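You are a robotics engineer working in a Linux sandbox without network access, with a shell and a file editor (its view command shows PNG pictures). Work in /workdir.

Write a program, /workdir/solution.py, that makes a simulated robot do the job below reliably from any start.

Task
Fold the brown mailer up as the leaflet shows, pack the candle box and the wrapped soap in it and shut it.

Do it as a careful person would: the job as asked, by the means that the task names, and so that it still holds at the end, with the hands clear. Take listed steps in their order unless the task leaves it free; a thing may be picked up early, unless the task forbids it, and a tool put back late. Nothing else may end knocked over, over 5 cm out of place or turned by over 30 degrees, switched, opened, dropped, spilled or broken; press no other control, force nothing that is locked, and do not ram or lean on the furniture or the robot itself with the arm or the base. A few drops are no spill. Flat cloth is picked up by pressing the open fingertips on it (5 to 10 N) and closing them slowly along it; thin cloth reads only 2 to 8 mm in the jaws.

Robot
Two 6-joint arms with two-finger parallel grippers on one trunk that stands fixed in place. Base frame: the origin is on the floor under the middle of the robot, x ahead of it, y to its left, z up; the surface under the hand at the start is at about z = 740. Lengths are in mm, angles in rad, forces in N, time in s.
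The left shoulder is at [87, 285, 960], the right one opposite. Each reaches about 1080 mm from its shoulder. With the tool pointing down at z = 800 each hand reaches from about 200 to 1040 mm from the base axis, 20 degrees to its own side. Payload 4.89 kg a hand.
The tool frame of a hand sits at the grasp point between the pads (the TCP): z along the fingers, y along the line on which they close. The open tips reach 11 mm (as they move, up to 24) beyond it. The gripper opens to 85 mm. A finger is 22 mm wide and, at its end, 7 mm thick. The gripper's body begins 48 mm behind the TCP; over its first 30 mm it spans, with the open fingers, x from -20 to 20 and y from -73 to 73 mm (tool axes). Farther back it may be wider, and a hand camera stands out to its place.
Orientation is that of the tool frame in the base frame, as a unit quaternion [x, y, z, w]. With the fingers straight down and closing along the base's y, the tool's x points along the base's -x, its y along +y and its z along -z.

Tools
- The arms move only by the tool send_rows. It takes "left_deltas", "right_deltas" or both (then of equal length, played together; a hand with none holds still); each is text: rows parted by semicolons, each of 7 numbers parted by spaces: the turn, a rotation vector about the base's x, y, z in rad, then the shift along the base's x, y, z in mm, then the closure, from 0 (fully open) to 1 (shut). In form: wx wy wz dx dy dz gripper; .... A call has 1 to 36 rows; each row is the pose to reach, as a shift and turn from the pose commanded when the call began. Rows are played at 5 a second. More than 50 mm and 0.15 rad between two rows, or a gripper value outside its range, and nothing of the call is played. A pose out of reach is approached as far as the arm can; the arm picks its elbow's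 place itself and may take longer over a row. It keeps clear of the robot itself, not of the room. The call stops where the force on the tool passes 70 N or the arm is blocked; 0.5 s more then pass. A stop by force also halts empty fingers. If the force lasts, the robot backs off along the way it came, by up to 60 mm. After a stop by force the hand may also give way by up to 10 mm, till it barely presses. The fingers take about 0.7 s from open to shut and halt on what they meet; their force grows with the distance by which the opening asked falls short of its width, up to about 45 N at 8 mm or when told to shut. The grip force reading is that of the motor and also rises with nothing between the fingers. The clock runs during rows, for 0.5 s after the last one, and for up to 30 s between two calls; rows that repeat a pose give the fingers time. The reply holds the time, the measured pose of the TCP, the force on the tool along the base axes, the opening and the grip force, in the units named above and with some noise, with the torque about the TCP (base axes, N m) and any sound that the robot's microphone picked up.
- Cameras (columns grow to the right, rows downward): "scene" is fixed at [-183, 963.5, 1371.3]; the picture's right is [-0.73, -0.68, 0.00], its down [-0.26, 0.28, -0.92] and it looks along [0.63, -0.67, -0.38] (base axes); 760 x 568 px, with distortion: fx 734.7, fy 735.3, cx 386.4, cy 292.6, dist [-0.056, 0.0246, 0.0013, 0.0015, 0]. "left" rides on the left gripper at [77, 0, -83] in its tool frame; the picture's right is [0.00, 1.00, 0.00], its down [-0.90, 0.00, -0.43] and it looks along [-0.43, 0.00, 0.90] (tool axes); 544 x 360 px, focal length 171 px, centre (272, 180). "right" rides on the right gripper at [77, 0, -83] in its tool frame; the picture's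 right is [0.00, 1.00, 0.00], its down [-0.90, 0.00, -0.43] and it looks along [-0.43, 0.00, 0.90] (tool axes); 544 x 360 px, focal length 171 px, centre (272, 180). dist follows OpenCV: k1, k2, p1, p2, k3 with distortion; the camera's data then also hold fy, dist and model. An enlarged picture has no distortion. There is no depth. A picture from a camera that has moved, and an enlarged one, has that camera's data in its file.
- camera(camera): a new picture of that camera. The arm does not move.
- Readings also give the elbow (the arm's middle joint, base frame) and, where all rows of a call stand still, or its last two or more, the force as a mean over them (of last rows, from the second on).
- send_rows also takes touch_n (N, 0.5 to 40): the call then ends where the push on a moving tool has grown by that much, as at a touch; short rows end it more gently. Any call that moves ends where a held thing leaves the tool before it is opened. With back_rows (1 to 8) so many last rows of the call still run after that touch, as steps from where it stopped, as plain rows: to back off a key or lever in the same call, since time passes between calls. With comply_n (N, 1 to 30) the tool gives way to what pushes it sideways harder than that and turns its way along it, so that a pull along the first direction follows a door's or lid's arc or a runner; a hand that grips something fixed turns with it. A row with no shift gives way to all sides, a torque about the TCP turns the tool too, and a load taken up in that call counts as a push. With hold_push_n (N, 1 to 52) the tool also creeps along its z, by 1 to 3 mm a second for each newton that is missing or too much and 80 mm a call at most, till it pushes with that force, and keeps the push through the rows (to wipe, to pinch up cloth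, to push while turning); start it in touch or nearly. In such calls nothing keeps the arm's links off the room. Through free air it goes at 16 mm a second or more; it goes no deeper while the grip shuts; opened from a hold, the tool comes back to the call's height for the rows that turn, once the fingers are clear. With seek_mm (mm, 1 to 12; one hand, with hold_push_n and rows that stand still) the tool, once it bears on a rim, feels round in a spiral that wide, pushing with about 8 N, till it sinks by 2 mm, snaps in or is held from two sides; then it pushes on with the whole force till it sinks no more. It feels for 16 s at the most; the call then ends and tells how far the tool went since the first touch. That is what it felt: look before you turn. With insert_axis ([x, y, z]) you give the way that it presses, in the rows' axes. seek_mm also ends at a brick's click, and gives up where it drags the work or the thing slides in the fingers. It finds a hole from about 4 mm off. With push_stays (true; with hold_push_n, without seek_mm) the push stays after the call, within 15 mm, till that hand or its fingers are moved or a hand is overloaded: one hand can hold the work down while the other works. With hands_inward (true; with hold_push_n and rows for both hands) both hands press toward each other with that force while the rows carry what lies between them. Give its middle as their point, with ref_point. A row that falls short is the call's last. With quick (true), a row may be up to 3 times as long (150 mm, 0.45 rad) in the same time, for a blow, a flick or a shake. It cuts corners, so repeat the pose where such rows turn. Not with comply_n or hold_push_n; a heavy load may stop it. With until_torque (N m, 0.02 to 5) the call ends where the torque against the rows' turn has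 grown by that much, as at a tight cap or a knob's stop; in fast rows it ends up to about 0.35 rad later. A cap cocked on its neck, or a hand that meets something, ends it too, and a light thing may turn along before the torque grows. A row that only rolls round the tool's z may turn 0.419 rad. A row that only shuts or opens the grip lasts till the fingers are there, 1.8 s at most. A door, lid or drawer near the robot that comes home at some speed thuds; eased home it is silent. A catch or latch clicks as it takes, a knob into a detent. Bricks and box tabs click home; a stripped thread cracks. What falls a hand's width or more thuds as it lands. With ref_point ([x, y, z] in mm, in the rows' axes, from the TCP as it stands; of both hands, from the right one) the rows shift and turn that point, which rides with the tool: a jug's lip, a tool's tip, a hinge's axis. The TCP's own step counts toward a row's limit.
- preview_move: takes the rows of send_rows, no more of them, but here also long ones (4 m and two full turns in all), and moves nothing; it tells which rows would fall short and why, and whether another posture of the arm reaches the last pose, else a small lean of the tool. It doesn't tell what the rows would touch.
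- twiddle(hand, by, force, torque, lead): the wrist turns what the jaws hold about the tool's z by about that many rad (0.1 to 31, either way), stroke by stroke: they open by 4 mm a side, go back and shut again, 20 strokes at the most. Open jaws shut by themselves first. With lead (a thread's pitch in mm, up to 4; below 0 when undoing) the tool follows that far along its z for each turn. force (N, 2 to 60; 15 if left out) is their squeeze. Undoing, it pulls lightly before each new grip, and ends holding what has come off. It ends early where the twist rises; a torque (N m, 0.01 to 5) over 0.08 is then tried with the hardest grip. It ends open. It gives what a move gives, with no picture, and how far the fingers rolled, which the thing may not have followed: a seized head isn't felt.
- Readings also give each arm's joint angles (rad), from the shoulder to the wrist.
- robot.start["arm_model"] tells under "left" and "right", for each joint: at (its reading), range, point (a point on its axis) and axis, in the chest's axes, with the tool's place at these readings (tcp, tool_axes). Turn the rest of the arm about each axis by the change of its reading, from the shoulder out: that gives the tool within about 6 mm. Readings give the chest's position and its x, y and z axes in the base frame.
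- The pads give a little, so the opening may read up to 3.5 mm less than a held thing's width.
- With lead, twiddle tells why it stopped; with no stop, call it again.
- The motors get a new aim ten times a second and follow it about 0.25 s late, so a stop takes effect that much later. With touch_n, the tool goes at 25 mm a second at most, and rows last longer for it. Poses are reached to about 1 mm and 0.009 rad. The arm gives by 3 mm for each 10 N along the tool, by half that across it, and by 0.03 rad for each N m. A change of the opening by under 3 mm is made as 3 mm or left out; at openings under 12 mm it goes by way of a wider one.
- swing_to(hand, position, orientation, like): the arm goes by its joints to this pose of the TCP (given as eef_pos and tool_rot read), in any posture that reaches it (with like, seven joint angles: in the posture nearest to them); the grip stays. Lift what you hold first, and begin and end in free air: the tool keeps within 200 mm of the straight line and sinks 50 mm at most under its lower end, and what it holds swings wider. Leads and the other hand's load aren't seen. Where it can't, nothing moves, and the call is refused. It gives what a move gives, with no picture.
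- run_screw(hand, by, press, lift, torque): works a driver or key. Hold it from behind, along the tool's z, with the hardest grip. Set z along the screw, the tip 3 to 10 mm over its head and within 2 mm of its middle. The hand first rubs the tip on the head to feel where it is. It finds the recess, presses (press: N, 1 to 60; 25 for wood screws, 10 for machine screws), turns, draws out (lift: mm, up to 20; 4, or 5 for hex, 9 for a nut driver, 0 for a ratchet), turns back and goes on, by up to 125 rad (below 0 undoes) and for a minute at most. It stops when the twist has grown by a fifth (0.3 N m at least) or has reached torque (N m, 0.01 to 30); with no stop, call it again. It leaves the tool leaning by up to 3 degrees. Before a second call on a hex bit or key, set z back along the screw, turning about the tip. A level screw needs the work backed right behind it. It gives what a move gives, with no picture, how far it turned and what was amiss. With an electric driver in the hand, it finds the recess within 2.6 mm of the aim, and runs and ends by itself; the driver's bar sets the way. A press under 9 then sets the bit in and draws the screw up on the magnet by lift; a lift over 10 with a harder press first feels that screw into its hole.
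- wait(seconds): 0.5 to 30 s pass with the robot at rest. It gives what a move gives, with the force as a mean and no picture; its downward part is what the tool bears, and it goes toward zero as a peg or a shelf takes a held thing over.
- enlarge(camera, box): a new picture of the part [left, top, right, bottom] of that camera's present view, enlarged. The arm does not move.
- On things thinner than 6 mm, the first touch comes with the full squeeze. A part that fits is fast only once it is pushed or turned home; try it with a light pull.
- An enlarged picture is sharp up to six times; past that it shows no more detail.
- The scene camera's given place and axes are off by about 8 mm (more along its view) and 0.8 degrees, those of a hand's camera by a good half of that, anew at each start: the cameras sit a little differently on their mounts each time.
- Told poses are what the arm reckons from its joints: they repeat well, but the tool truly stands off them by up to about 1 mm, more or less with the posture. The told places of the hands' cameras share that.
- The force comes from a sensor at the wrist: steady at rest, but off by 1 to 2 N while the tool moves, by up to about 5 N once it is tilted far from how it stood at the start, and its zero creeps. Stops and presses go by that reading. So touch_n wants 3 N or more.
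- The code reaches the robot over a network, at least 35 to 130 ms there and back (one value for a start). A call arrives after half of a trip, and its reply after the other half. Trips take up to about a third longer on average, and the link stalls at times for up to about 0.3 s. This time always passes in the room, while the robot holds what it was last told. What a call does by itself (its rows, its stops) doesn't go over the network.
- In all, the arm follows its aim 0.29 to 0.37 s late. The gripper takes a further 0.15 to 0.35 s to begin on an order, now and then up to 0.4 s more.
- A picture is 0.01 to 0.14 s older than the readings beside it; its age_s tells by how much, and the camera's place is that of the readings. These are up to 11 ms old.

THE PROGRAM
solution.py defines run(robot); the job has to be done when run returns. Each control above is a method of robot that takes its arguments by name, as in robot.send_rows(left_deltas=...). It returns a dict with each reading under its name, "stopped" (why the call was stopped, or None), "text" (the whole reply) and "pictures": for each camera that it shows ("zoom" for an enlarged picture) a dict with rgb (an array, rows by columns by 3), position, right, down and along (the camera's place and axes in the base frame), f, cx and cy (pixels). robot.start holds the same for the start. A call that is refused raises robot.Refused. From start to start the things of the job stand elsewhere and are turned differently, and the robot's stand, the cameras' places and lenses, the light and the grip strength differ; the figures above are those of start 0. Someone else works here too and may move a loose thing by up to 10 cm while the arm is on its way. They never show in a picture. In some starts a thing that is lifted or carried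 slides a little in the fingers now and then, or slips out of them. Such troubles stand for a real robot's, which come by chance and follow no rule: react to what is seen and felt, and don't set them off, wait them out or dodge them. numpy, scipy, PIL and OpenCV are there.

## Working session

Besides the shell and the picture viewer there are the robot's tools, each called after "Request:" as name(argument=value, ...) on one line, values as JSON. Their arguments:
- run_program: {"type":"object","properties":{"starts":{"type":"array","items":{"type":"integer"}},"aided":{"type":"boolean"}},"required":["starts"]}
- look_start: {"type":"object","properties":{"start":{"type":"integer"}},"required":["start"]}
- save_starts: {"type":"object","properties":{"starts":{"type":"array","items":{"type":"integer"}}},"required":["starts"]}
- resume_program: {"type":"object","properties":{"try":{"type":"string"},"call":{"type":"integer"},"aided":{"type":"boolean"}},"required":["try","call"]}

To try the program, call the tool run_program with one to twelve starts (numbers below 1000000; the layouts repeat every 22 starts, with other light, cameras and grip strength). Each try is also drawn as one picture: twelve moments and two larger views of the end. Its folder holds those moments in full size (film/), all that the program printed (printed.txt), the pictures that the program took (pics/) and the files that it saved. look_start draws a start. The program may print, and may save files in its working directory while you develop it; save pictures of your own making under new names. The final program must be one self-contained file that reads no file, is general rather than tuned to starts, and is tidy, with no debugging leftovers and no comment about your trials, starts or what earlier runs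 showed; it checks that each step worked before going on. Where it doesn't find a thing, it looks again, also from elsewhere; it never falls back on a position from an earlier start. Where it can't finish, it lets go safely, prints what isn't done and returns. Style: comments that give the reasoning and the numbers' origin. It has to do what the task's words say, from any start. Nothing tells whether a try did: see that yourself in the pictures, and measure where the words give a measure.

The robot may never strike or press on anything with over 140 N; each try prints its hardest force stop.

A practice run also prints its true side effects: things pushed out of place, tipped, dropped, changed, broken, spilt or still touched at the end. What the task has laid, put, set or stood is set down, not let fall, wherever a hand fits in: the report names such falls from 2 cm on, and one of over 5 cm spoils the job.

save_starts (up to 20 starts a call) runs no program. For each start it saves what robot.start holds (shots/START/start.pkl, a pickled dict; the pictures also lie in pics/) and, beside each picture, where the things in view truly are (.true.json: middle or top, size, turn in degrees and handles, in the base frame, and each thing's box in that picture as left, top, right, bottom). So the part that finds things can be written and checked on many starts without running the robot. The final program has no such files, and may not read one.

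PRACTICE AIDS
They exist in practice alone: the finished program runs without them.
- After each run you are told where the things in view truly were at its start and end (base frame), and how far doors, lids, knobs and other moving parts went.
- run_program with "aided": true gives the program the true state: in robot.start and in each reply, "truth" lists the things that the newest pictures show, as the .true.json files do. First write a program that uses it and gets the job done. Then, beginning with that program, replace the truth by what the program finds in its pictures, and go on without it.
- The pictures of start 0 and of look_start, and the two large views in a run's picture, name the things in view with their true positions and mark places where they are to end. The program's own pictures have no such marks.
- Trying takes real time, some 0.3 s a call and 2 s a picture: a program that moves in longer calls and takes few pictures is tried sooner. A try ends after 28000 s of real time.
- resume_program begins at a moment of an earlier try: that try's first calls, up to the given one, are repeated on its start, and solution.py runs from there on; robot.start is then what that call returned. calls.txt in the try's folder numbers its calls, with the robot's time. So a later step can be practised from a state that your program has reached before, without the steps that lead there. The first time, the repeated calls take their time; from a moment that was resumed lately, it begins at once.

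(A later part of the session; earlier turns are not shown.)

Request:
run_program(starts=[4400,4401,4402,4403,4404,4405,4406,4407,4408,4409,4410])

```text
start 4400: the program ran to its end; ended at 771 s after 272 calls; force stops 0; side effects: none; picture: runs/083_start4400/film.png
truly, at the start (base frame, mm): brown mailer middle [760.0, 44.0, 741.0], turned -64.0 degrees; candle box middle [778.0, 467.0, 749.0], turned 83.0 degrees; brown mailer inside top [764.0, 46.0, 743.0], turned -64.0 degrees; wrapped soap middle [661.0, -410.0, 750.0], turned 5.0 degrees; brown mailer right front ear middle [735.0, -115.0, 741.0], turned to -0.0 degrees (shut 90.0, open 0.0); brown mailer left inner wall middle [669.0, 233.0, 741.0], turned to 0.0 degrees (shut 90.0, open 0.0); brown mailer front wall middle [676.0, 4.0, 741.0], turned to 0.0 degrees (shut 90.0, open 0.0); brown mailer left wall top middle [684.0, 202.0, 741.0], turned to 0.0 degrees (shut 90.0, open 0.0); brown mailer left outer wall middle [699.0, 170.0, 741.0], turned to 0.0 degrees (shut 90.0, open 0.0); brown mailer left back ear middle [785.0, 203.0, 741.0], turned to 0.0 degrees (shut 90.0, open 0.0); brown mailer right outer wall middle [820.0, -82.0, 741.0], turned to 0.0 degrees (shut 90.0, open 0.0); brown mailer right wall top middle [836.0, -113.0, 741.0], turned to 0.0 degrees (shut 90.0, open 0.0); brown mailer right inner wall middle [850.0, -144.0, 741.0], turned to 0.0 degrees (shut 90.0, open 0.0); brown mailer left lid wing middle [875.0, 233.0, 741.0], turned to 0.0 degrees (shut 90.0, open 0.0); brown mailer left front ear middle [620.0, 124.0, 741.0], turned to -0.0 degrees (shut 90.0, open 0.0)
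truly, at the end (base frame, mm): brown mailer right wall top middle [684.0, -109.0, 804.0], turned to 93.5 degrees (shut 90.0, open 0.0); brown mailer left wall top middle [684.0, 101.0, 804.0], turned to 93.7 degrees (shut 90.0, open 0.0); brown mailer right outer wall middle [684.0, -112.0, 773.0], turned to 89.6 degrees (shut 90.0, open 0.0); brown mailer left outer wall middle [684.0, 105.0, 773.0], turned to 89.6 degrees (shut 90.0, open 0.0); brown mailer right lid wing middle [684.0, -100.0, 779.0], turned to 91.0 degrees (shut 90.0, open 0.0); brown mailer right inner wall middle [684.0, -105.0, 773.0], turned to 85.8 degrees (shut 90.0, open 0.0); brown mailer left inner wall middle [684.0, 98.0, 773.0], turned to 85.6 degrees (shut 90.0, open 0.0); brown mailer left lid wing middle [684.0, 92.0, 779.0], turned to 94.0 degrees (shut 90.0, open 0.0); brown mailer lid middle [684.0, -4.0, 803.0], turned to 90.5 degrees (shut 90.0, open 0.0); brown mailer tuck flap middle [625.0, -3.0, 773.0], turned to 89.1 degrees (shut 90.0, open 0.0); brown mailer front wall middle [622.0, -3.0, 773.0], turned to 89.1 degrees (shut 90.0, open 0.0)
truly, parts that move: brown mailer right front ear turns from 90 (shut) to 0 (open) degrees: -0 at the start, -12.4 to 159.5 on the way, 89.5 at the end; brown mailer left inner wall turns from 90 (shut) to 0 (open) degrees: 0 at the start, 0 to 108.4 on the way, 85.6 at the end; brown mailer front wall turns from 90 (shut) to 0 (open) degrees: 0 at the start, 0 to 143.6 on the way, 89.1 at the end; brown mailer left wall top turns from 90 (shut) to 0 (open) degrees: 0 at the start, -0.2 to 98.2 on the way, 93.7 at the end; brown mailer left outer wall turns from 90 (shut) to 0 (open) degrees: 0 at the start, 0 to 90.4 on the way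, 89.6 at the end; brown mailer left back ear turns from 90 (shut) to 0 (open) degrees: 0 at the start, -13.9 to 159.1 on the way, 89.6 at the end; brown mailer right outer wall turns from 90 (shut) to 0 (open) degrees: 0 at the start, 0 to 90.4 on the way, 89.6 at the end; brown mailer right wall top turns from 90 (shut) to 0 (open) degrees: 0 at the start, 0 to 97.7 on the way, 93.5 at the end
The mailer is folded, packed and shut.

start 4401: the program ran to its end; ended at 808 s after 316 calls; force stops 0; side effects: none; picture: runs/083_start4401/film.png
truly, at the start (base frame, mm): brown mailer middle [719.0, 64.0, 741.0], turned -27.0 degrees; candle box middle [608.0, 369.0, 749.0], turned 70.0 degrees; brown mailer inside top [720.0, 68.0, 743.0], turned -27.0 degrees; wrapped soap middle [740.0, -285.0, 750.0], turned 83.0 degrees; brown mailer left lid wing middle [695.0, 284.0, 741.0], turned to 0.0 degrees (shut 90.0, open 0.0); brown mailer left back ear middle [642.0, 206.0, 741.0], turned to 0.0 degrees (shut 90.0, open 0.0); brown mailer lid middle [802.0, 229.0, 741.0], turned to -0.0 degrees (shut 90.0, open 0.0); brown mailer tuck flap middle [842.0, 307.0, 741.0], turned to -0.0 degrees (shut 90.0, open 0.0); brown mailer left wall top middle [563.0, 143.0, 741.0], turned to 0.0 degrees (shut 90.0, open 0.0); brown mailer left inner wall middle [532.0, 159.0, 741.0], turned to 0.0 degrees (shut 90.0, open 0.0); brown mailer left outer wall middle [594.0, 127.0, 741.0], turned to 0.0 degrees (shut 90.0, open 0.0); brown mailer back wall middle [761.0, 147.0, 741.0], turned to -0.0 degrees (shut 90.0, open 0.0); brown mailer front wall middle [677.0, -19.0, 741.0], turned to 0.0 degrees (shut 90.0, open 0.0); brown mailer left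 front ear middle [559.0, 42.0, 741.0], turned to -0.0 degrees (shut 90.0, open 0.0); brown mailer right front ear middle [795.0, -78.0, 741.0], turned to -0.0 degrees (shut 90.0, open 0.0); brown mailer right lid wing middle [910.0, 175.0, 741.0], turned to 0.0 degrees (shut 90.0, open 0.0)
truly, at the end (base frame, mm): brown mailer right wall top middle [681.0, -110.0, 804.0], turned to 93.7 degrees (shut 90.0, open 0.0); brown mailer left wall top middle [679.0, 101.0, 804.0], turned to 93.7 degrees (shut 90.0, open 0.0); brown mailer right outer wall middle [681.0, -113.0, 773.0], turned to 89.6 degrees (shut 90.0, open 0.0); brown mailer left outer wall middle [679.0, 104.0, 773.0], turned to 89.6 degrees (shut 90.0, open 0.0); brown mailer right inner wall middle [681.0, -106.0, 773.0], turned to 85.7 degrees (shut 90.0, open 0.0); brown mailer right lid wing middle [681.0, -100.0, 779.0], turned to 93.7 degrees (shut 90.0, open 0.0); brown mailer left lid wing middle [679.0, 93.0, 779.0], turned to 90.3 degrees (shut 90.0, open 0.0); brown mailer left inner wall middle [679.0, 97.0, 773.0], turned to 85.6 degrees (shut 90.0, open 0.0); brown mailer lid middle [680.0, -4.0, 803.0], turned to 90.6 degrees (shut 90.0, open 0.0); brown mailer front wall middle [618.0, -5.0, 773.0], turned to 89.2 degrees (shut 90.0, open 0.0); stamp tin lid middle [965.0, -550.0, 778.0], turned -90.0 degrees
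truly, parts that move: brown mailer left lid wing turns from 90 (shut) to 0 (open) degrees: 0 at the start, -0.6 to 171.2 on the way, 90.3 at the end; brown mailer left back ear turns from 90 (shut) to 0 (open) degrees: 0 at the start, -15 to 157.6 on the way, 89.6 at the end; brown mailer lid turns from 90 (shut) to 0 (open) degrees: -0 at the start, -7.3 to 90.6 on the way, 90.6 at the end; brown mailer tuck flap turns from 90 (shut) to 0 (open) degrees: -0 at the start, -0 to 119.2 on the way, 89 at the end; brown mailer left wall top turns from 90 (shut) to 0 (open) degrees: 0 at the start, -0.3 to 98.8 on the way, 93.7 at the end; brown mailer left inner wall turns from 90 (shut) to 0 (open) degrees: 0 at the start, 0 to 108.1 on the way, 85.6 at the end; brown mailer left outer wall turns from 90 (shut) to 0 (open) degrees: 0 at the start, 0 to 90.4 on the way, 89.6 at the end; brown mailer back wall turns from 90 (shut) to 0 (open) degrees: -0 at the start, -0.1 to 144.4 on the way, 91.2 at the end
Trying to pack the candle box: the candle box has slipped out of the fingers.
The mailer is folded, packed and shut.

start 4402: the program ran to its end; ended at 754 s after 283 calls; force stops 0; side effects: none; picture: runs/083_start4402/film.png
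truly, at the start (base frame, mm): brown mailer middle [634.0, -88.0, 741.0], turned -100.0 degrees; candle box middle [610.0, 306.0, 749.0], turned 125.0 degrees; brown mailer inside top [638.0, -89.0, 743.0], turned -100.0 degrees; wrapped soap middle [623.0, -494.0, 750.0], turned 11.0 degrees; brown mailer left front ear middle [567.0, 58.0, 741.0], turned to -0.0 degrees (shut 90.0, open 0.0); brown mailer left wall top middle [665.0, 84.0, 741.0], turned to 0.0 degrees (shut 90.0, open 0.0); brown mailer left inner wall middle [671.0, 118.0, 741.0], turned to 0.0 degrees (shut 90.0, open 0.0); brown mailer left outer wall middle [658.0, 50.0, 741.0], turned to 0.0 degrees (shut 90.0, open 0.0); brown mailer right inner wall middle [597.0, -294.0, 741.0], turned to 0.0 degrees (shut 90.0, open 0.0); brown mailer right wall top middle [603.0, -260.0, 741.0], turned to 0.0 degrees (shut 90.0, open 0.0); brown mailer left back ear middle [747.0, 26.0, 741.0], turned to 0.0 degrees (shut 90.0, open 0.0); brown mailer front wall middle [542.0, -72.0, 741.0], turned to 0.0 degrees (shut 90.0, open 0.0); brown mailer right outer wall middle [609.0, -226.0, 741.0], turned to 0.0 degrees (shut 90.0, open 0.0); brown mailer right front ear middle [520.0, -202.0, 741.0], turned to -0.0 degrees (shut 90.0, open 0.0); brown mailer right back ear middle [701.0, -235.0, 741.0], turned to 0.0 degrees (shut 90.0, open 0.0); brown mailer back wall middle [725.0, -104.0, 741.0], turned to -0.0 degrees (shut 90.0, open 0.0)
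truly, at the end (base frame, mm): brown mailer right wall top middle [620.0, -110.0, 804.0], turned to 93.5 degrees (shut 90.0, open 0.0); brown mailer left wall top middle [627.0, 101.0, 804.0], turned to 93.7 degrees (shut 90.0, open 0.0); brown mailer right outer wall middle [620.0, -113.0, 773.0], turned to 89.6 degrees (shut 90.0, open 0.0); brown mailer right lid wing middle [620.0, -101.0, 779.0], turned to 89.8 degrees (shut 90.0, open 0.0); brown mailer left outer wall middle [627.0, 104.0, 773.0], turned to 89.6 degrees (shut 90.0, open 0.0); brown mailer right inner wall middle [620.0, -106.0, 773.0], turned to 85.9 degrees (shut 90.0, open 0.0); brown mailer left lid wing middle [627.0, 92.0, 779.0], turned to 91.1 degrees (shut 90.0, open 0.0); brown mailer left inner wall middle [627.0, 97.0, 773.0], turned to 85.7 degrees (shut 90.0, open 0.0); brown mailer lid middle [624.0, -4.0, 803.0], turned to 90.5 degrees (shut 90.0, open 0.0); brown mailer tuck flap middle [565.0, -2.0, 773.0], turned to 89.1 degrees (shut 90.0, open 0.0); brown mailer front wall middle [562.0, -2.0, 773.0], turned to 89.2 degrees (shut 90.0, open 0.0); brown mailer back wall middle [684.0, -6.0, 773.0], turned to 91.1 degrees (shut 90.0, open 0.0)
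truly, parts that move: brown mailer left front ear turns from 90 (shut) to 0 (open) degrees: -0 at the start, -9.6 to 161.2 on the way, 89.5 at the end; brown mailer left wall top turns from 90 (shut) to 0 (open) degrees: 0 at the start, -0.3 to 98.2 on the way, 93.7 at the end; brown mailer left inner wall turns from 90 (shut) to 0 (open) degrees: 0 at the start, 0 to 109.1 on the way, 85.7 at the end; brown mailer left outer wall turns from 90 (shut) to 0 (open) degrees: 0 at the start, 0 to 90.4 on the way, 89.6 at the end; brown mailer right inner wall turns from 90 (shut) to 0 (open) degrees: 0 at the start, 0 to 109.8 on the way, 85.9 at the end; brown mailer right wall top turns from 90 (shut) to 0 (open) degrees: 0 at the start, -0.2 to 97.6 on the way, 93.5 at the end; brown mailer left back ear turns from 90 (shut) to 0 (open) degrees: 0 at the start, -14.6 to 159.3 on the way, 89.6 at the end; brown mailer front wall turns from 90 (shut) to 0 (open) degrees: 0 at the start, 0 to 142.1 on the way, 89.2 at the end
The mailer is folded, packed and shut.

start 4403: the program ran to its end; ended at 799 s after 298 calls; force stops 0; side effects: none; picture: runs/083_start4403/film.png
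truly, at the start (base frame, mm): brown mailer middle [747.0, -68.0, 741.0], turned -107.0 degrees; candle box middle [787.0, 336.0, 749.0], turned -164.0 degrees; brown mailer inside top [750.0, -69.0, 743.0], turned -107.0 degrees; wrapped soap middle [636.0, -421.0, 750.0], turned -142.0 degrees; brown mailer right inner wall middle [687.0, -268.0, 741.0], turned to 0.0 degrees (shut 90.0, open 0.0); brown mailer right wall top middle [696.0, -235.0, 741.0], turned to 0.0 degrees (shut 90.0, open 0.0); brown mailer right front ear middle [621.0, -168.0, 741.0], turned to -0.0 degrees (shut 90.0, open 0.0); brown mailer right outer wall middle [706.0, -202.0, 741.0], turned to 0.0 degrees (shut 90.0, open 0.0); brown mailer left inner wall middle [807.0, 132.0, 741.0], turned to 0.0 degrees (shut 90.0, open 0.0); brown mailer right back ear middle [796.0, -221.0, 741.0], turned to 0.0 degrees (shut 90.0, open 0.0); brown mailer left front ear middle [697.0, 85.0, 741.0], turned to -0.0 degrees (shut 90.0, open 0.0); brown mailer left wall top middle [797.0, 100.0, 741.0], turned to 0.0 degrees (shut 90.0, open 0.0); brown mailer left outer wall middle [787.0, 66.0, 741.0], turned to 0.0 degrees (shut 90.0, open 0.0); brown mailer front wall middle [658.0, -41.0, 741.0], turned to 0.0 degrees (shut 90.0, open 0.0); brown mailer right lid wing middle [890.0, -236.0, 741.0], turned to 0.0 degrees (shut 90.0, open 0.0); brown mailer back wall middle [836.0, -95.0, 741.0], turned to -0.0 degrees (shut 90.0, open 0.0)
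truly, at the end (base frame, mm): brown mailer right wall top middle [678.0, -104.0, 804.0], turned to 94.0 degrees (shut 90.0, open 0.0); brown mailer left wall top middle [678.0, 107.0, 804.0], turned to 93.7 degrees (shut 90.0, open 0.0); brown mailer right outer wall middle [678.0, -107.0, 773.0], turned to 89.6 degrees (shut 90.0, open 0.0); brown mailer left outer wall middle [678.0, 110.0, 773.0], turned to 89.6 degrees (shut 90.0, open 0.0); brown mailer right inner wall middle [678.0, -100.0, 773.0], turned to 85.3 degrees (shut 90.0, open 0.0); brown mailer right lid wing middle [678.0, -94.0, 779.0], turned to 93.7 degrees (shut 90.0, open 0.0); brown mailer left lid wing middle [678.0, 99.0, 779.0], turned to 89.0 degrees (shut 90.0, open 0.0); brown mailer left inner wall middle [678.0, 103.0, 773.0], turned to 85.7 degrees (shut 90.0, open 0.0); brown mailer lid middle [678.0, 2.0, 802.0], turned to 91.0 degrees (shut 90.0, open 0.0); brown mailer front wall middle [616.0, 2.0, 773.0], turned to 89.2 degrees (shut 90.0, open 0.0); brown mailer back wall middle [739.0, 1.0, 773.0], turned to 91.2 degrees (shut 90.0, open 0.0)
truly, parts that move: brown mailer right inner wall turns from 90 (shut) to 0 (open) degrees: 0 at the start, 0 to 108.1 on the way, 85.3 at the end; brown mailer right wall top turns from 90 (shut) to 0 (open) degrees: 0 at the start, -0.1 to 97.6 on the way, 94 at the end; brown mailer right front ear turns from 90 (shut) to 0 (open) degrees: -0 at the start, -12.5 to 162.1 on the way, 89.5 at the end; brown mailer right outer wall turns from 90 (shut) to 0 (open) degrees: 0 at the start, 0 to 90.4 on the way, 89.6 at the end; brown mailer left inner wall turns from 90 (shut) to 0 (open) degrees: 0 at the start, 0 to 108.2 on the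 way, 85.7 at the end; brown mailer right back ear turns from 90 (shut) to 0 (open) degrees: 0 at the start, -14 to 161.8 on the way, 89.6 at the end; brown mailer left front ear turns from 90 (shut) to 0 (open) degrees: -0 at the start, -12.5 to 162 on the way, 89.5 at the end; brown mailer left wall top turns from 90 (shut) to 0 (open) degrees: 0 at the start, -0.2 to 98.3 on the way, 93.7 at the end
Trying to pack the soap: the soap has slipped out of the fingers.
The mailer is folded, packed and shut.

start 4404: the program ran to its end; ended at 823 s after 314 calls; force stops 0; side effects: none; picture: runs/083_start4404/film.png
truly, at the start (base frame, mm): brown mailer middle [789.0, -66.0, 741.0], turned 42.0 degrees; candle box middle [800.0, 417.0, 749.0], turned -3.0 degrees; brown mailer inside top [786.0, -63.0, 743.0], turned 42.0 degrees; wrapped soap middle [833.0, -317.0, 750.0], turned -118.0 degrees; brown mailer left inner wall middle [632.0, -204.0, 741.0], turned to 0.0 degrees (shut 90.0, open 0.0); brown mailer left wall top middle [658.0, -182.0, 741.0], turned to 0.0 degrees (shut 90.0, open 0.0); brown mailer right lid wing middle [756.0, 153.0, 741.0], turned to 0.0 degrees (shut 90.0, open 0.0); brown mailer left outer wall middle [684.0, -158.0, 741.0], turned to 0.0 degrees (shut 90.0, open 0.0); brown mailer tuck flap middle [608.0, 138.0, 741.0], turned to -0.0 degrees (shut 90.0, open 0.0); brown mailer left front ear middle [750.0, -222.0, 741.0], turned to -0.0 degrees (shut 90.0, open 0.0); brown mailer left back ear middle [629.0, -85.0, 741.0], turned to 0.0 degrees (shut 90.0, open 0.0); brown mailer lid middle [666.0, 72.0, 741.0], turned to -0.0 degrees (shut 90.0, open 0.0); brown mailer right back ear middle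 [827.0, 91.0, 741.0], turned to 0.0 degrees (shut 90.0, open 0.0); brown mailer left lid wing middle [575.0, -7.0, 741.0], turned to 0.0 degrees (shut 90.0, open 0.0); brown mailer back wall middle [727.0, 4.0, 741.0], turned to -0.0 degrees (shut 90.0, open 0.0); brown mailer front wall middle [850.0, -135.0, 741.0], turned to 0.0 degrees (shut 90.0, open 0.0)
truly, at the end (base frame, mm): brown mailer right wall top middle [679.0, -108.0, 804.0], turned to 93.5 degrees (shut 90.0, open 0.0); brown mailer left wall top middle [681.0, 102.0, 804.0], turned to 93.7 degrees (shut 90.0, open 0.0); brown mailer right outer wall middle [679.0, -111.0, 773.0], turned to 89.6 degrees (shut 90.0, open 0.0); brown mailer left outer wall middle [681.0, 106.0, 773.0], turned to 89.6 degrees (shut 90.0, open 0.0); brown mailer right lid wing middle [679.0, -100.0, 779.0], turned to 89.6 degrees (shut 90.0, open 0.0); brown mailer right inner wall middle [679.0, -104.0, 773.0], turned to 85.8 degrees (shut 90.0, open 0.0); brown mailer left lid wing middle [681.0, 94.0, 779.0], turned to 90.0 degrees (shut 90.0, open 0.0); brown mailer left inner wall middle [681.0, 99.0, 773.0], turned to 85.7 degrees (shut 90.0, open 0.0); brown mailer lid middle [680.0, -3.0, 803.0], turned to 90.5 degrees (shut 90.0, open 0.0); brown mailer tuck flap middle [621.0, -2.0, 773.0], turned to 89.1 degrees (shut 90.0, open 0.0); brown mailer front wall middle [618.0, -2.0, 773.0], turned to 89.2 degrees (shut 90.0, open 0.0); brown mailer back wall middle [741.0, -3.0, 773.0], turned to 91.2 degrees (shut 90.0, open 0.0); stamp tin lid middle [965.0, -500.0, 778.0], turned -90.0 degrees; stamp tin middle [965.0, -500.0, 760.0], turned -90.0 degrees
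truly, parts that move: brown mailer left inner wall turns from 90 (shut) to 0 (open) degrees: 0 at the start, 0 to 108.4 on the way, 85.7 at the end; brown mailer left wall top turns from 90 (shut) to 0 (open) degrees: 0 at the start, -0.3 to 98.3 on the way, 93.7 at the end; brown mailer right lid wing turns from 90 (shut) to 0 (open) degrees: 0 at the start, -1.5 to 169.7 on the way, 89.6 at the end; brown mailer left outer wall turns from 90 (shut) to 0 (open) degrees: 0 at the start, 0 to 90.4 on the way, 89.6 at the end; brown mailer tuck flap turns from 90 (shut) to 0 (open) degrees: -0 at the start, -0.2 to 122.3 on the way, 89.1 at the end; brown mailer left front ear turns from 90 (shut) to 0 (open) degrees: -0 at the start, -10.2 to 160.6 on the way, 89.5 at the end; brown mailer left back ear turns from 90 (shut) to 0 (open) degrees: 0 at the start, -16.1 to 159.9 on the way, 89.6 at the end; brown mailer lid turns from 90 (shut) to 0 (open) degrees: -0 at the start, -7 to 90.5 on the way, 90.5 at the end
The mailer is folded, packed and shut.

start 4405: the program ran to its end; ended at 743 s after 282 calls; force stops 0; side effects: none; picture: runs/083_start4405/film.png
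truly, at the start (base frame, mm): brown mailer middle [771.0, -32.0, 741.0], turned -45.0 degrees; candle box middle [810.0, 338.0, 749.0], turned 134.0 degrees; brown mailer inside top [774.0, -29.0, 743.0], turned -45.0 degrees; wrapped soap middle [783.0, -397.0, 750.0], turned 175.0 degrees; brown mailer left inner wall middle [622.0, 115.0, 741.0], turned to 0.0 degrees (shut 90.0, open 0.0); brown mailer left back ear middle [741.0, 127.0, 741.0], turned to 0.0 degrees (shut 90.0, open 0.0); brown mailer left lid wing middle [816.0, 185.0, 741.0], turned to 0.0 degrees (shut 90.0, open 0.0); brown mailer left wall top middle [647.0, 91.0, 741.0], turned to 0.0 degrees (shut 90.0, open 0.0); brown mailer front wall middle [706.0, -98.0, 741.0], turned to 0.0 degrees (shut 90.0, open 0.0); brown mailer right front ear middle [801.0, -190.0, 741.0], turned to -0.0 degrees (shut 90.0, open 0.0); brown mailer left outer wall middle [672.0, 67.0, 741.0], turned to 0.0 degrees (shut 90.0, open 0.0); brown mailer left front ear middle [612.0, -4.0, 741.0], turned to -0.0 degrees (shut 90.0, open 0.0); brown mailer right outer wall middle [871.0, -130.0, 741.0], turned to 0.0 degrees (shut 90.0, open 0.0); brown mailer lid middle [901.0, 100.0, 741.0], turned to -0.0 degrees (shut 90.0, open 0.0); brown mailer back wall middle [837.0, 35.0, 741.0], turned to -0.0 degrees (shut 90.0, open 0.0); brown mailer right wall top middle [895.0, -155.0, 741.0], turned to 0.0 degrees (shut 90.0, open 0.0)
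truly, at the end (base frame, mm): brown mailer right wall top middle [679.0, -106.0, 804.0], turned to 93.6 degrees (shut 90.0, open 0.0); brown mailer left wall top middle [679.0, 104.0, 804.0], turned to 93.6 degrees (shut 90.0, open 0.0); brown mailer right outer wall middle [679.0, -109.0, 773.0], turned to 89.6 degrees (shut 90.0, open 0.0); brown mailer left outer wall middle [679.0, 108.0, 773.0], turned to 89.6 degrees (shut 90.0, open 0.0); brown mailer right lid wing middle [679.0, -98.0, 779.0], turned to 90.5 degrees (shut 90.0, open 0.0); brown mailer right inner wall middle [679.0, -102.0, 773.0], turned to 85.7 degrees (shut 90.0, open 0.0); brown mailer left inner wall middle [679.0, 101.0, 773.0], turned to 85.7 degrees (shut 90.0, open 0.0); brown mailer left lid wing middle [679.0, 95.0, 779.0], turned to 94.2 degrees (shut 90.0, open 0.0); brown mailer lid middle [679.0, -1.0, 802.0], turned to 91.0 degrees (shut 90.0, open 0.0); brown mailer front wall middle [617.0, -1.0, 773.0], turned to 89.2 degrees (shut 90.0, open 0.0); brown mailer back wall middle [740.0, -1.0, 773.0], turned to 91.2 degrees (shut 90.0, open 0.0)
truly, parts that move: brown mailer left inner wall turns from 90 (shut) to 0 (open) degrees: 0 at the start, 0 to 107.8 on the way, 85.7 at the end; brown mailer left back ear turns from 90 (shut) to 0 (open) degrees: 0 at the start, -14.6 to 161.7 on the way, 89.6 at the end; brown mailer left lid wing turns from 90 (shut) to 0 (open) degrees: 0 at the start, -0.4 to 172 on the way, 94.2 at the end; brown mailer left wall top turns from 90 (shut) to 0 (open) degrees: 0 at the start, -0.2 to 98.3 on the way, 93.6 at the end; brown mailer front wall turns from 90 (shut) to 0 (open) degrees: 0 at the start, 0 to 143.8 on the way, 89.2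 at the end; brown mailer right front ear turns from 90 (shut) to 0 (open) degrees: -0 at the start, -12.7 to 161.3 on the way, 89.5 at the end; brown mailer left outer wall turns from 90 (shut) to 0 (open) degrees: 0 at the start, 0 to 90.4 on the way, 89.6 at the end; brown mailer left front ear turns from 90 (shut) to 0 (open) degrees: -0 at the start, -12.7 to 161.3 on the way, 89.5 at the end
The mailer is folded, packed and shut.

start 4406: the program ran to its end; ended at 858 s after 326 calls; force stops 0; side effects: none; picture: runs/083_start4406/film.png
truly, at the start (base frame, mm): brown mailer middle [723.0, 77.0, 741.0], turned -99.0 degrees; candle box middle [856.0, 368.0, 749.0], turned -36.0 degrees; brown mailer inside top [727.0, 76.0, 743.0], turned -99.0 degrees; wrapped soap middle [705.0, -262.0, 750.0], turned -110.0 degrees; brown mailer right inner wall middle [692.0, -130.0, 741.0], turned to 0.0 degrees (shut 90.0, open 0.0); brown mailer right front ear middle [613.0, -40.0, 741.0], turned to -0.0 degrees (shut 90.0, open 0.0); brown mailer right wall top middle [697.0, -96.0, 741.0], turned to 0.0 degrees (shut 90.0, open 0.0); brown mailer right outer wall middle [702.0, -62.0, 741.0], turned to 0.0 degrees (shut 90.0, open 0.0); brown mailer left inner wall middle [754.0, 284.0, 741.0], turned to 0.0 degrees (shut 90.0, open 0.0); brown mailer left wall top middle [749.0, 250.0, 741.0], turned to 0.0 degrees (shut 90.0, open 0.0); brown mailer left front ear middle [652.0, 221.0, 741.0], turned to -0.0 degrees (shut 90.0, open 0.0); brown mailer left outer wall middle [744.0, 215.0, 741.0], turned to 0.0 degrees (shut 90.0, open 0.0); brown mailer right back ear middle [794.0, -68.0, 741.0], turned to 0.0 degrees (shut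 90.0, open 0.0); brown mailer front wall middle [631.0, 91.0, 741.0], turned to 0.0 degrees (shut 90.0, open 0.0); brown mailer left back ear middle [833.0, 194.0, 741.0], turned to 0.0 degrees (shut 90.0, open 0.0); brown mailer right lid wing middle [888.0, -70.0, 741.0], turned to 0.0 degrees (shut 90.0, open 0.0)
truly, at the end (base frame, mm): brown mailer right wall top middle [682.0, -107.0, 804.0], turned to 94.2 degrees (shut 90.0, open 0.0); brown mailer left wall top middle [681.0, 103.0, 804.0], turned to 93.6 degrees (shut 90.0, open 0.0); brown mailer right outer wall middle [682.0, -111.0, 773.0], turned to 89.6 degrees (shut 90.0, open 0.0); brown mailer left outer wall middle [681.0, 106.0, 773.0], turned to 89.6 degrees (shut 90.0, open 0.0); brown mailer right lid wing middle [682.0, -99.0, 779.0], turned to 90.4 degrees (shut 90.0, open 0.0); brown mailer right inner wall middle [682.0, -103.0, 773.0], turned to 85.1 degrees (shut 90.0, open 0.0); brown mailer left inner wall middle [681.0, 99.0, 773.0], turned to 85.7 degrees (shut 90.0, open 0.0); brown mailer left lid wing middle [681.0, 94.0, 779.0], turned to 93.2 degrees (shut 90.0, open 0.0); brown mailer lid middle [682.0, -2.0, 802.0], turned to 91.0 degrees (shut 90.0, open 0.0); brown mailer front wall middle [620.0, -3.0, 773.0], turned to 89.2 degrees (shut 90.0, open 0.0); brown mailer back wall middle [742.0, -2.0, 773.0], turned to 91.2 degrees (shut 90.0, open 0.0); stamp tin lid middle [1015.0, -450.0, 778.0], turned -90.0 degrees; stamp tin middle [1015.0, -450.0, 760.0], turned -90.0 degrees
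truly, parts that move: brown mailer right inner wall turns from 90 (shut) to 0 (open) degrees: 0 at the start, 0 to 106.8 on the way, 85.1 at the end; brown mailer right front ear turns from 90 (shut) to 0 (open) degrees: -0 at the start, -12.5 to 159.9 on the way, 89.5 at the end; brown mailer right wall top turns from 90 (shut) to 0 (open) degrees: 0 at the start, -0.1 to 96.8 on the way, 94.2 at the end; brown mailer right outer wall turns from 90 (shut) to 0 (open) degrees: 0 at the start, 0 to 90.4 on the way, 89.6 at the end; brown mailer left inner wall turns from 90 (shut) to 0 (open) degrees: 0 at the start, 0 to 108.5 on the way, 85.7 at the end; brown mailer left wall top turns from 90 (shut) to 0 (open) degrees: 0 at the start, -0.2 to 98.4 on the way, 93.6 at the end; brown mailer left front ear turns from 90 (shut) to 0 (open) degrees: -0 at the start, -12.5 to 160.1 on the way, 89.5 at the end; brown mailer left outer wall turns from 90 (shut) to 0 (open) degrees: 0 at the start, -0.1 to 90.4 on the way, 89.6 at the end
Trying to raise the lid: the fold has not taken.
Trying to pack the candle box: the candle box has slipped out of the fingers.
The mailer is folded, packed and shut.

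start 4407: the program ran to its end; ended at 785 s after 295 calls; force stops 0; side effects: none; picture: runs/083_start4407/film.png
truly, at the start (base frame, mm): brown mailer middle [655.0, -25.0, 741.0], turned 3.0 degrees; candle box middle [717.0, 411.0, 749.0], turned -152.0 degrees; brown mailer inside top [655.0, -21.0, 743.0], turned 3.0 degrees; wrapped soap middle [703.0, -387.0, 750.0], turned -78.0 degrees; brown mailer lid middle [644.0, 159.0, 741.0], turned to -0.0 degrees (shut 90.0, open 0.0); brown mailer tuck flap middle [639.0, 247.0, 741.0], turned to -0.0 degrees (shut 90.0, open 0.0); brown mailer right lid wing middle [765.0, 167.0, 741.0], turned to 0.0 degrees (shut 90.0, open 0.0); brown mailer left front ear middle [529.0, -124.0, 741.0], turned to -0.0 degrees (shut 90.0, open 0.0); brown mailer front wall middle [661.0, -117.0, 741.0], turned to 0.0 degrees (shut 90.0, open 0.0); brown mailer back wall middle [650.0, 68.0, 741.0], turned to -0.0 degrees (shut 90.0, open 0.0); brown mailer right back ear middle [782.0, 75.0, 741.0], turned to 0.0 degrees (shut 90.0, open 0.0); brown mailer left lid wing middle [524.0, 153.0, 741.0], turned to 0.0 degrees (shut 90.0, open 0.0); brown mailer left back ear middle [518.0, 59.0, 741.0], turned to 0.0 degrees (shut 90.0, open 0.0); brown mailer left outer wall middle [516.0, -33.0, 741.0], turned to -0.0 degrees (shut 90.0, open 0.0); brown mailer left wall top middle [481.0, -35.0, 741.0], turned to -0.0 degrees (shut 90.0, open 0.0); brown mailer right front ear middle [793.0, -108.0, 741.0], turned to -0.0 degrees (shut 90.0, open 0.0)
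truly, at the end (base frame, mm): brown mailer right wall top middle [628.0, -107.0, 804.0], turned to 93.5 degrees (shut 90.0, open 0.0); brown mailer left wall top middle [627.0, 104.0, 804.0], turned to 93.6 degrees (shut 90.0, open 0.0); brown mailer right outer wall middle [628.0, -110.0, 773.0], turned to 89.6 degrees (shut 90.0, open 0.0); brown mailer left outer wall middle [627.0, 107.0, 773.0], turned to 89.6 degrees (shut 90.0, open 0.0); brown mailer right lid wing middle [628.0, -98.0, 779.0], turned to 90.1 degrees (shut 90.0, open 0.0); brown mailer right inner wall middle [628.0, -103.0, 773.0], turned to 85.8 degrees (shut 90.0, open 0.0); brown mailer left lid wing middle [628.0, 95.0, 779.0], turned to 90.7 degrees (shut 90.0, open 0.0); brown mailer left inner wall middle [627.0, 100.0, 773.0], turned to 85.7 degrees (shut 90.0, open 0.0); brown mailer lid middle [628.0, -1.0, 802.0], turned to 91.0 degrees (shut 90.0, open 0.0); brown mailer front wall middle [566.0, -2.0, 773.0], turned to 89.2 degrees (shut 90.0, open 0.0); brown mailer tuck flap middle [569.0, -2.0, 772.0], turned to 88.6 degrees (shut 90.0, open 0.0); brown mailer back wall middle [688.0, -1.0, 773.0], turned to 91.2 degrees (shut 90.0, open 0.0); stamp tin lid middle [915.0, -550.0, 778.0], turned -90.0 degrees
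truly, parts that move: brown mailer lid turns from 90 (shut) to 0 (open) degrees: -0 at the start, -6.6 to 91 on the way, 91 at the end; brown mailer tuck flap turns from 90 (shut) to 0 (open) degrees: -0 at the start, -2.2 to 125.1 on the way, 88.6 at the end; brown mailer right lid wing turns from 90 (shut) to 0 (open) degrees: 0 at the start, -1.5 to 170.1 on the way, 90.1 at the end; brown mailer left front ear turns from 90 (shut) to 0 (open) degrees: -0 at the start, -13.8 to 161.9 on the way, 89.5 at the end; brown mailer front wall turns from 90 (shut) to 0 (open) degrees: 0 at the start, -0.1 to 144.3 on the way, 89.2 at the end; brown mailer back wall turns from 90 (shut) to 0 (open) degrees: -0 at the start, -0 to 144.6 on the way, 91.2 at the end; brown mailer right back ear turns from 90 (shut) to 0 (open) degrees: 0 at the start, -15.9 to 161.5 on the way, 89.6 at the end; brown mailer left lid wing turns from 90 (shut) to 0 (open) degrees: 0 at the start, -0.5 to 171.8 on the way, 90.7 at the end
The mailer is folded, packed and shut.

start 4408: the program ran to its end; ended at 742 s after 274 calls; force stops 0; side effects: none; picture: runs/083_start4408/film.png
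truly, at the start (base frame, mm): brown mailer middle [751.0, 10.0, 741.0], turned -128.0 degrees; candle box middle [1009.0, 254.0, 749.0], turned -123.0 degrees; brown mailer inside top [754.0, 7.0, 743.0], turned -128.0 degrees; wrapped soap middle [844.0, -429.0, 750.0], turned 54.0 degrees; brown mailer right inner wall middle [621.0, -154.0, 741.0], turned to 0.0 degrees (shut 90.0, open 0.0); brown mailer right wall top middle [642.0, -127.0, 741.0], turned to 0.0 degrees (shut 90.0, open 0.0); brown mailer right back ear middle [741.0, -151.0, 741.0], turned to 0.0 degrees (shut 90.0, open 0.0); brown mailer right lid wing middle [821.0, -200.0, 741.0], turned to 0.0 degrees (shut 90.0, open 0.0); brown mailer right outer wall middle [664.0, -100.0, 741.0], turned to 0.0 degrees (shut 90.0, open 0.0); brown mailer front wall middle [678.0, 68.0, 741.0], turned to 0.0 degrees (shut 90.0, open 0.0); brown mailer right front ear middle [597.0, -37.0, 741.0], turned to -0.0 degrees (shut 90.0, open 0.0); brown mailer left front ear middle [762.0, 171.0, 741.0], turned to -0.0 degrees (shut 90.0, open 0.0); brown mailer back wall middle [824.0, -48.0, 741.0], turned to -0.0 degrees (shut 90.0, open 0.0); brown mailer lid middle [896.0, -105.0, 741.0], turned to -0.0 degrees (shut 90.0, open 0.0); brown mailer tuck flap middle [964.0, -160.0, 741.0], turned to -0.0 degrees (shut 90.0, open 0.0); brown mailer left outer wall middle [838.0, 119.0, 741.0], turned to 0.0 degrees (shut 90.0, open 0.0)
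truly, at the end (base frame, mm): brown mailer middle [688.0, 3.0, 741.0], turned -91.0 degrees; brown mailer right wall top middle [686.0, -102.0, 804.0], turned to 93.5 degrees (shut 90.0, open 0.0); brown mailer left wall top middle [689.0, 108.0, 804.0], turned to 93.6 degrees (shut 90.0, open 0.0); brown mailer right outer wall middle [686.0, -105.0, 773.0], turned to 89.6 degrees (shut 90.0, open 0.0); brown mailer left outer wall middle [689.0, 112.0, 773.0], turned to 89.6 degrees (shut 90.0, open 0.0); brown mailer right lid wing middle [687.0, -94.0, 779.0], turned to 90.7 degrees (shut 90.0, open 0.0); brown mailer right inner wall middle [686.0, -98.0, 773.0], turned to 85.8 degrees (shut 90.0, open 0.0); brown mailer left lid wing middle [689.0, 100.0, 779.0], turned to 90.9 degrees (shut 90.0, open 0.0); brown mailer left inner wall middle [689.0, 104.0, 773.0], turned to 85.7 degrees (shut 90.0, open 0.0); brown mailer lid middle [688.0, 3.0, 802.0], turned to 91.0 degrees (shut 90.0, open 0.0); brown mailer front wall middle [626.0, 4.0, 773.0], turned to 89.2 degrees (shut 90.0, open 0.0); brown mailer tuck flap middle [629.0, 4.0, 772.0], turned to 88.6 degrees (shut 90.0, open 0.0)
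truly, parts that move: brown mailer right inner wall turns from 90 (shut) to 0 (open) degrees: 0 at the start, 0 to 108.5 on the way, 85.8 at the end; brown mailer right wall top turns from 90 (shut) to 0 (open) degrees: 0 at the start, 0 to 98.1 on the way, 93.5 at the end; brown mailer right back ear turns from 90 (shut) to 0 (open) degrees: 0 at the start, -14.2 to 161.7 on the way, 89.6 at the end; brown mailer right lid wing turns from 90 (shut) to 0 (open) degrees: 0 at the start, -1.5 to 172 on the way, 90.7 at the end; brown mailer right outer wall turns from 90 (shut) to 0 (open) degrees: 0 at the start, 0 to 90.4 on the way, 89.6 at the end; brown mailer front wall turns from 90 (shut) to 0 (open) degrees: 0 at the start, 0 to 143.6 on the way, 89.2 at the end; brown mailer right front ear turns from 90 (shut) to 0 (open) degrees: -0 at the start, -12.3 to 159.7 on the way, 89.5 at the end; brown mailer left front ear turns from 90 (shut) to 0 (open) degrees: -0 at the start, -12.3 to 163.6 on the way, 89.5 at the end
The mailer is folded, packed and shut.

start 4409: the program ran to its end; ended at 796 s after 317 calls; force stops 0; side effects: none; picture: runs/083_start4409/film.png
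truly, at the start (base frame, mm): brown mailer middle [805.0, -85.0, 741.0], turned 152.0 degrees; candle box middle [682.0, 271.0, 749.0], turned 146.0 degrees; brown mailer inside top [804.0, -89.0, 743.0], turned 152.0 degrees; wrapped soap middle [816.0, -378.0, 750.0], turned 169.0 degrees; brown mailer tuck flap middle [678.0, -326.0, 741.0], turned to -0.0 degrees (shut 90.0, open 0.0); brown mailer lid middle [719.0, -248.0, 741.0], turned to -0.0 degrees (shut 90.0, open 0.0); brown mailer right lid wing middle [612.0, -192.0, 741.0], turned to 0.0 degrees (shut 90.0, open 0.0); brown mailer left lid wing middle [825.0, -305.0, 741.0], turned to 0.0 degrees (shut 90.0, open 0.0); brown mailer back wall middle [762.0, -167.0, 741.0], turned to -0.0 degrees (shut 90.0, open 0.0); brown mailer right back ear middle [645.0, -104.0, 741.0], turned to 0.0 degrees (shut 90.0, open 0.0); brown mailer right inner wall middle [621.0, 13.0, 741.0], turned to 0.0 degrees (shut 90.0, open 0.0); brown mailer right front ear middle [732.0, 58.0, 741.0], turned to -0.0 degrees (shut 90.0, open 0.0); brown mailer left back ear middle [879.0, -228.0, 741.0], turned to 0.0 degrees (shut 90.0, open 0.0); brown mailer right wall top middle [651.0, -3.0, 741.0], turned to 0.0 degrees (shut 90.0, open 0.0); brown mailer right outer wall middle [682.0, -19.0, 741.0], turned to 0.0 degrees (shut 90.0, open 0.0)
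truly, at the end (base frame, mm): brown mailer right wall top middle [677.0, -108.0, 804.0], turned to 94.0 degrees (shut 90.0, open 0.0); brown mailer left wall top middle [680.0, 102.0, 804.0], turned to 93.7 degrees (shut 90.0, open 0.0); brown mailer right outer wall middle [677.0, -112.0, 773.0], turned to 89.6 degrees (shut 90.0, open 0.0); brown mailer left outer wall middle [680.0, 105.0, 773.0], turned to 89.6 degrees (shut 90.0, open 0.0); brown mailer right lid wing middle [677.0, -99.0, 780.0], turned to 93.3 degrees (shut 90.0, open 0.0); brown mailer right inner wall middle [677.0, -104.0, 773.0], turned to 85.3 degrees (shut 90.0, open 0.0); brown mailer left lid wing middle [679.0, 94.0, 780.0], turned to 89.9 degrees (shut 90.0, open 0.0); brown mailer left inner wall middle [680.0, 98.0, 773.0], turned to 85.6 degrees (shut 90.0, open 0.0); brown mailer lid middle [678.0, -3.0, 803.0], turned to 89.9 degrees (shut 90.0, open 0.0); brown mailer tuck flap middle [619.0, -2.0, 774.0], turned to 89.7 degrees (shut 90.0, open 0.0); brown mailer front wall middle [616.0, -2.0, 773.0], turned to 89.1 degrees (shut 90.0, open 0.0); brown mailer back wall middle [739.0, -4.0, 773.0], turned to 91.2 degrees (shut 90.0, open 0.0)
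truly, parts that move: brown mailer tuck flap turns from 90 (shut) to 0 (open) degrees: -0 at the start, -0.7 to 121 on the way, 89.7 at the end; brown mailer lid turns from 90 (shut) to 0 (open) degrees: -0 at the start, -7.1 to 89.9 on the way, 89.9 at the end; brown mailer right lid wing turns from 90 (shut) to 0 (open) degrees: 0 at the start, -1.5 to 171.4 on the way, 93.3 at the end; brown mailer left lid wing turns from 90 (shut) to 0 (open) degrees: 0 at the start, -0.7 to 170.4 on the way, 89.9 at the end; brown mailer back wall turns from 90 (shut) to 0 (open) degrees: -0 at the start, -0 to 144 on the way, 91.2 at the end; brown mailer right back ear turns from 90 (shut) to 0 (open) degrees: 0 at the start, -14.3 to 161.3 on the way, 89.6 at the end; brown mailer right inner wall turns from 90 (shut) to 0 (open) degrees: 0 at the start, 0 to 110 on the way, 85.3 at the end; brown mailer right front ear turns from 90 (shut) to 0 (open) degrees: -0 at the start, -12.1 to 160 on the way, 89.5 at the end
Trying to slide the blank to the edge: the soap has slipped out of the fingers.
The mailer is folded, packed and shut.

start 4410: the program ran to its end; ended at 818 s after 311 calls; force stops 0; side effects: none; picture: runs/083_start4410/film.png
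truly, at the start (base frame, mm): brown mailer middle [646.0, 32.0, 741.0], turned -72.0 degrees; candle box middle [645.0, 362.0, 749.0], turned -120.0 degrees; brown mailer inside top [650.0, 33.0, 743.0], turned -72.0 degrees; wrapped soap middle [587.0, -336.0, 750.0], turned -48.0 degrees; brown mailer left wall top middle [591.0, 198.0, 741.0], turned to 0.0 degrees (shut 90.0, open 0.0); brown mailer left inner wall middle [580.0, 230.0, 741.0], turned to 0.0 degrees (shut 90.0, open 0.0); brown mailer left outer wall middle [602.0, 165.0, 741.0], turned to 0.0 degrees (shut 90.0, open 0.0); brown mailer right inner wall middle [712.0, -167.0, 741.0], turned to 0.0 degrees (shut 90.0, open 0.0); brown mailer left back ear middle [691.0, 186.0, 741.0], turned to 0.0 degrees (shut 90.0, open 0.0); brown mailer right wall top middle [701.0, -134.0, 741.0], turned to 0.0 degrees (shut 90.0, open 0.0); brown mailer left front ear middle [517.0, 129.0, 741.0], turned to -0.0 degrees (shut 90.0, open 0.0); brown mailer right outer wall middle [690.0, -101.0, 741.0], turned to 0.0 degrees (shut 90.0, open 0.0); brown mailer right front ear middle [601.0, -123.0, 741.0], turned to -0.0 degrees (shut 90.0, open 0.0); brown mailer left lid wing middle [784.0, 204.0, 741.0], turned to 0.0 degrees (shut 90.0, open 0.0); brown mailer back wall middle [735.0, 61.0, 741.0], turned to -0.0 degrees (shut 90.0, open 0.0); brown mailer right back ear middle [775.0, -65.0, 741.0], turned to 0.0 degrees (shut 90.0, open 0.0)
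truly, at the end (base frame, mm): brown mailer right wall top middle [670.0, -107.0, 804.0], turned to 93.5 degrees (shut 90.0, open 0.0); brown mailer left wall top middle [677.0, 103.0, 804.0], turned to 93.7 degrees (shut 90.0, open 0.0); brown mailer right outer wall middle [669.0, -110.0, 773.0], turned to 89.6 degrees (shut 90.0, open 0.0); brown mailer left outer wall middle [677.0, 107.0, 773.0], turned to 89.6 degrees (shut 90.0, open 0.0); brown mailer right lid wing middle [670.0, -99.0, 779.0], turned to 89.4 degrees (shut 90.0, open 0.0); brown mailer right inner wall middle [670.0, -103.0, 773.0], turned to 85.8 degrees (shut 90.0, open 0.0); brown mailer left lid wing middle [676.0, 94.0, 779.0], turned to 93.0 degrees (shut 90.0, open 0.0); brown mailer left inner wall middle [677.0, 99.0, 773.0], turned to 85.6 degrees (shut 90.0, open 0.0); brown mailer lid middle [673.0, -2.0, 803.0], turned to 90.5 degrees (shut 90.0, open 0.0); brown mailer tuck flap middle [614.0, 0.0, 773.0], turned to 89.1 degrees (shut 90.0, open 0.0); brown mailer front wall middle [611.0, 0.0, 773.0], turned to 89.2 degrees (shut 90.0, open 0.0); brown mailer back wall middle [734.0, -4.0, 773.0], turned to 91.1 degrees (shut 90.0, open 0.0)
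truly, parts that move: brown mailer left wall top turns from 90 (shut) to 0 (open) degrees: 0 at the start, -0.3 to 99.2 on the way, 93.7 at the end; brown mailer left inner wall turns from 90 (shut) to 0 (open) degrees: 0 at the start, 0 to 108.2 on the way, 85.6 at the end; brown mailer left outer wall turns from 90 (shut) to 0 (open) degrees: 0 at the start, 0 to 90.4 on the way, 89.6 at the end; brown mailer right inner wall turns from 90 (shut) to 0 (open) degrees: 0 at the start, 0 to 109.8 on the way, 85.8 at the end; brown mailer left back ear turns from 90 (shut) to 0 (open) degrees: 0 at the start, -15.8 to 156.6 on the way, 89.6 at the end; brown mailer right wall top turns from 90 (shut) to 0 (open) degrees: 0 at the start, -0.1 to 97.7 on the way, 93.5 at the end; brown mailer left front ear turns from 90 (shut) to 0 (open) degrees: -0 at the start, -12.4 to 164.1 on the way, 89.5 at the end; brown mailer right outer wall turns from 90 (shut) to 0 (open) degrees: 0 at the start, 0 to 90.4 on the way, 89.6 at the end
Trying to slide the blank to the edge: the soap has slipped out of the fingers.
The mailer is folded, packed and shut.
```

```bash
cd /workdir && cmp final.py solution.py && cmp old/final_083.py solution.py && echo same; for d in runs/083_*; do echo $d $(ls $d/pics | grep png | tail -14 | tr '\n' ' '); done; ls runs/083_start4406/film
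```

```text
same
runs/083_start4400 242_right.png 243_left.png 245_right.png 256_right.png 259_right.png 260_left.png 271_right.png 272_left.png 283_right.png 284_left.png 300_right.png 301_left.png 317_right.png 318_left.png
runs/083_start4401 287_right.png 288_left.png 290_right.png 301_right.png 304_right.png 305_left.png 316_right.png 317_left.png 328_right.png 329_left.png 345_right.png 346_left.png 361_right.png 362_left.png
runs/083_start4402 254_right.png 255_left.png 257_right.png 268_right.png 271_right.png 272_left.png 283_right.png 284_left.png 295_right.png 296_left.png 312_right.png 313_left.png 329_right.png 330_left.png
runs/083_start4403 271_right.png 272_left.png 274_right.png 284_right.png 288_right.png 289_left.png 300_right.png 301_left.png 311_right.png 312_left.png 328_right.png 329_left.png 345_right.png 346_left.png
runs/083_start4404 279_right.png 286_right.png 288_right.png 298_right.png 301_right.png 302_left.png 313_right.png 314_left.png 325_right.png 326_left.png 342_right.png 343_left.png 359_right.png 360_left.png
runs/083_start4405 254_right.png 255_left.png 257_right.png 267_right.png 271_right.png 272_left.png 283_right.png 284_left.png 294_right.png 295_left.png 311_right.png 312_left.png 328_right.png 329_left.png
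runs/083_start4406 299_right.png 300_left.png 302_right.png 313_right.png 316_right.png 317_left.png 328_right.png 329_left.png 340_right.png 341_left.png 357_right.png 358_left.png 374_right.png 375_left.png
runs/083_start4407 267_right.png 268_left.png 271_right.png 281_right.png 284_right.png 285_left.png 296_right.png 297_left.png 308_right.png 309_left.png 325_right.png 326_left.png 342_right.png 343_left.png
runs/083_start4408 243_left.png 245_right.png 247_right.png 257_right.png 261_right.png 262_left.png 272_right.png 273_left.png 284_right.png 285_left.png 301_right.png 302_left.png 318_right.png 319_left.png
runs/083_start4409 289_right.png 290_left.png 292_right.png 303_right.png 306_right.png 307_left.png 318_right.png 319_left.png 330_right.png 331_left.png 347_right.png 348_left.png 364_right.png 365_left.png
runs/083_start4410 283_right.png 284_left.png 286_right.png 297_right.png 300_right.png 301_left.png 312_right.png 313_left.png 323_right.png 324_left.png 340_right.png 341_left.png 357_right.png 358_left.png
00_0s.png
01_26s.png
02_66s.png
03_99s.png
04_129s.png
05_193s.png
06_244s.png
07_340s.png
08_472s.png
09_584s.png
10_809s.png
11_858s.png
```

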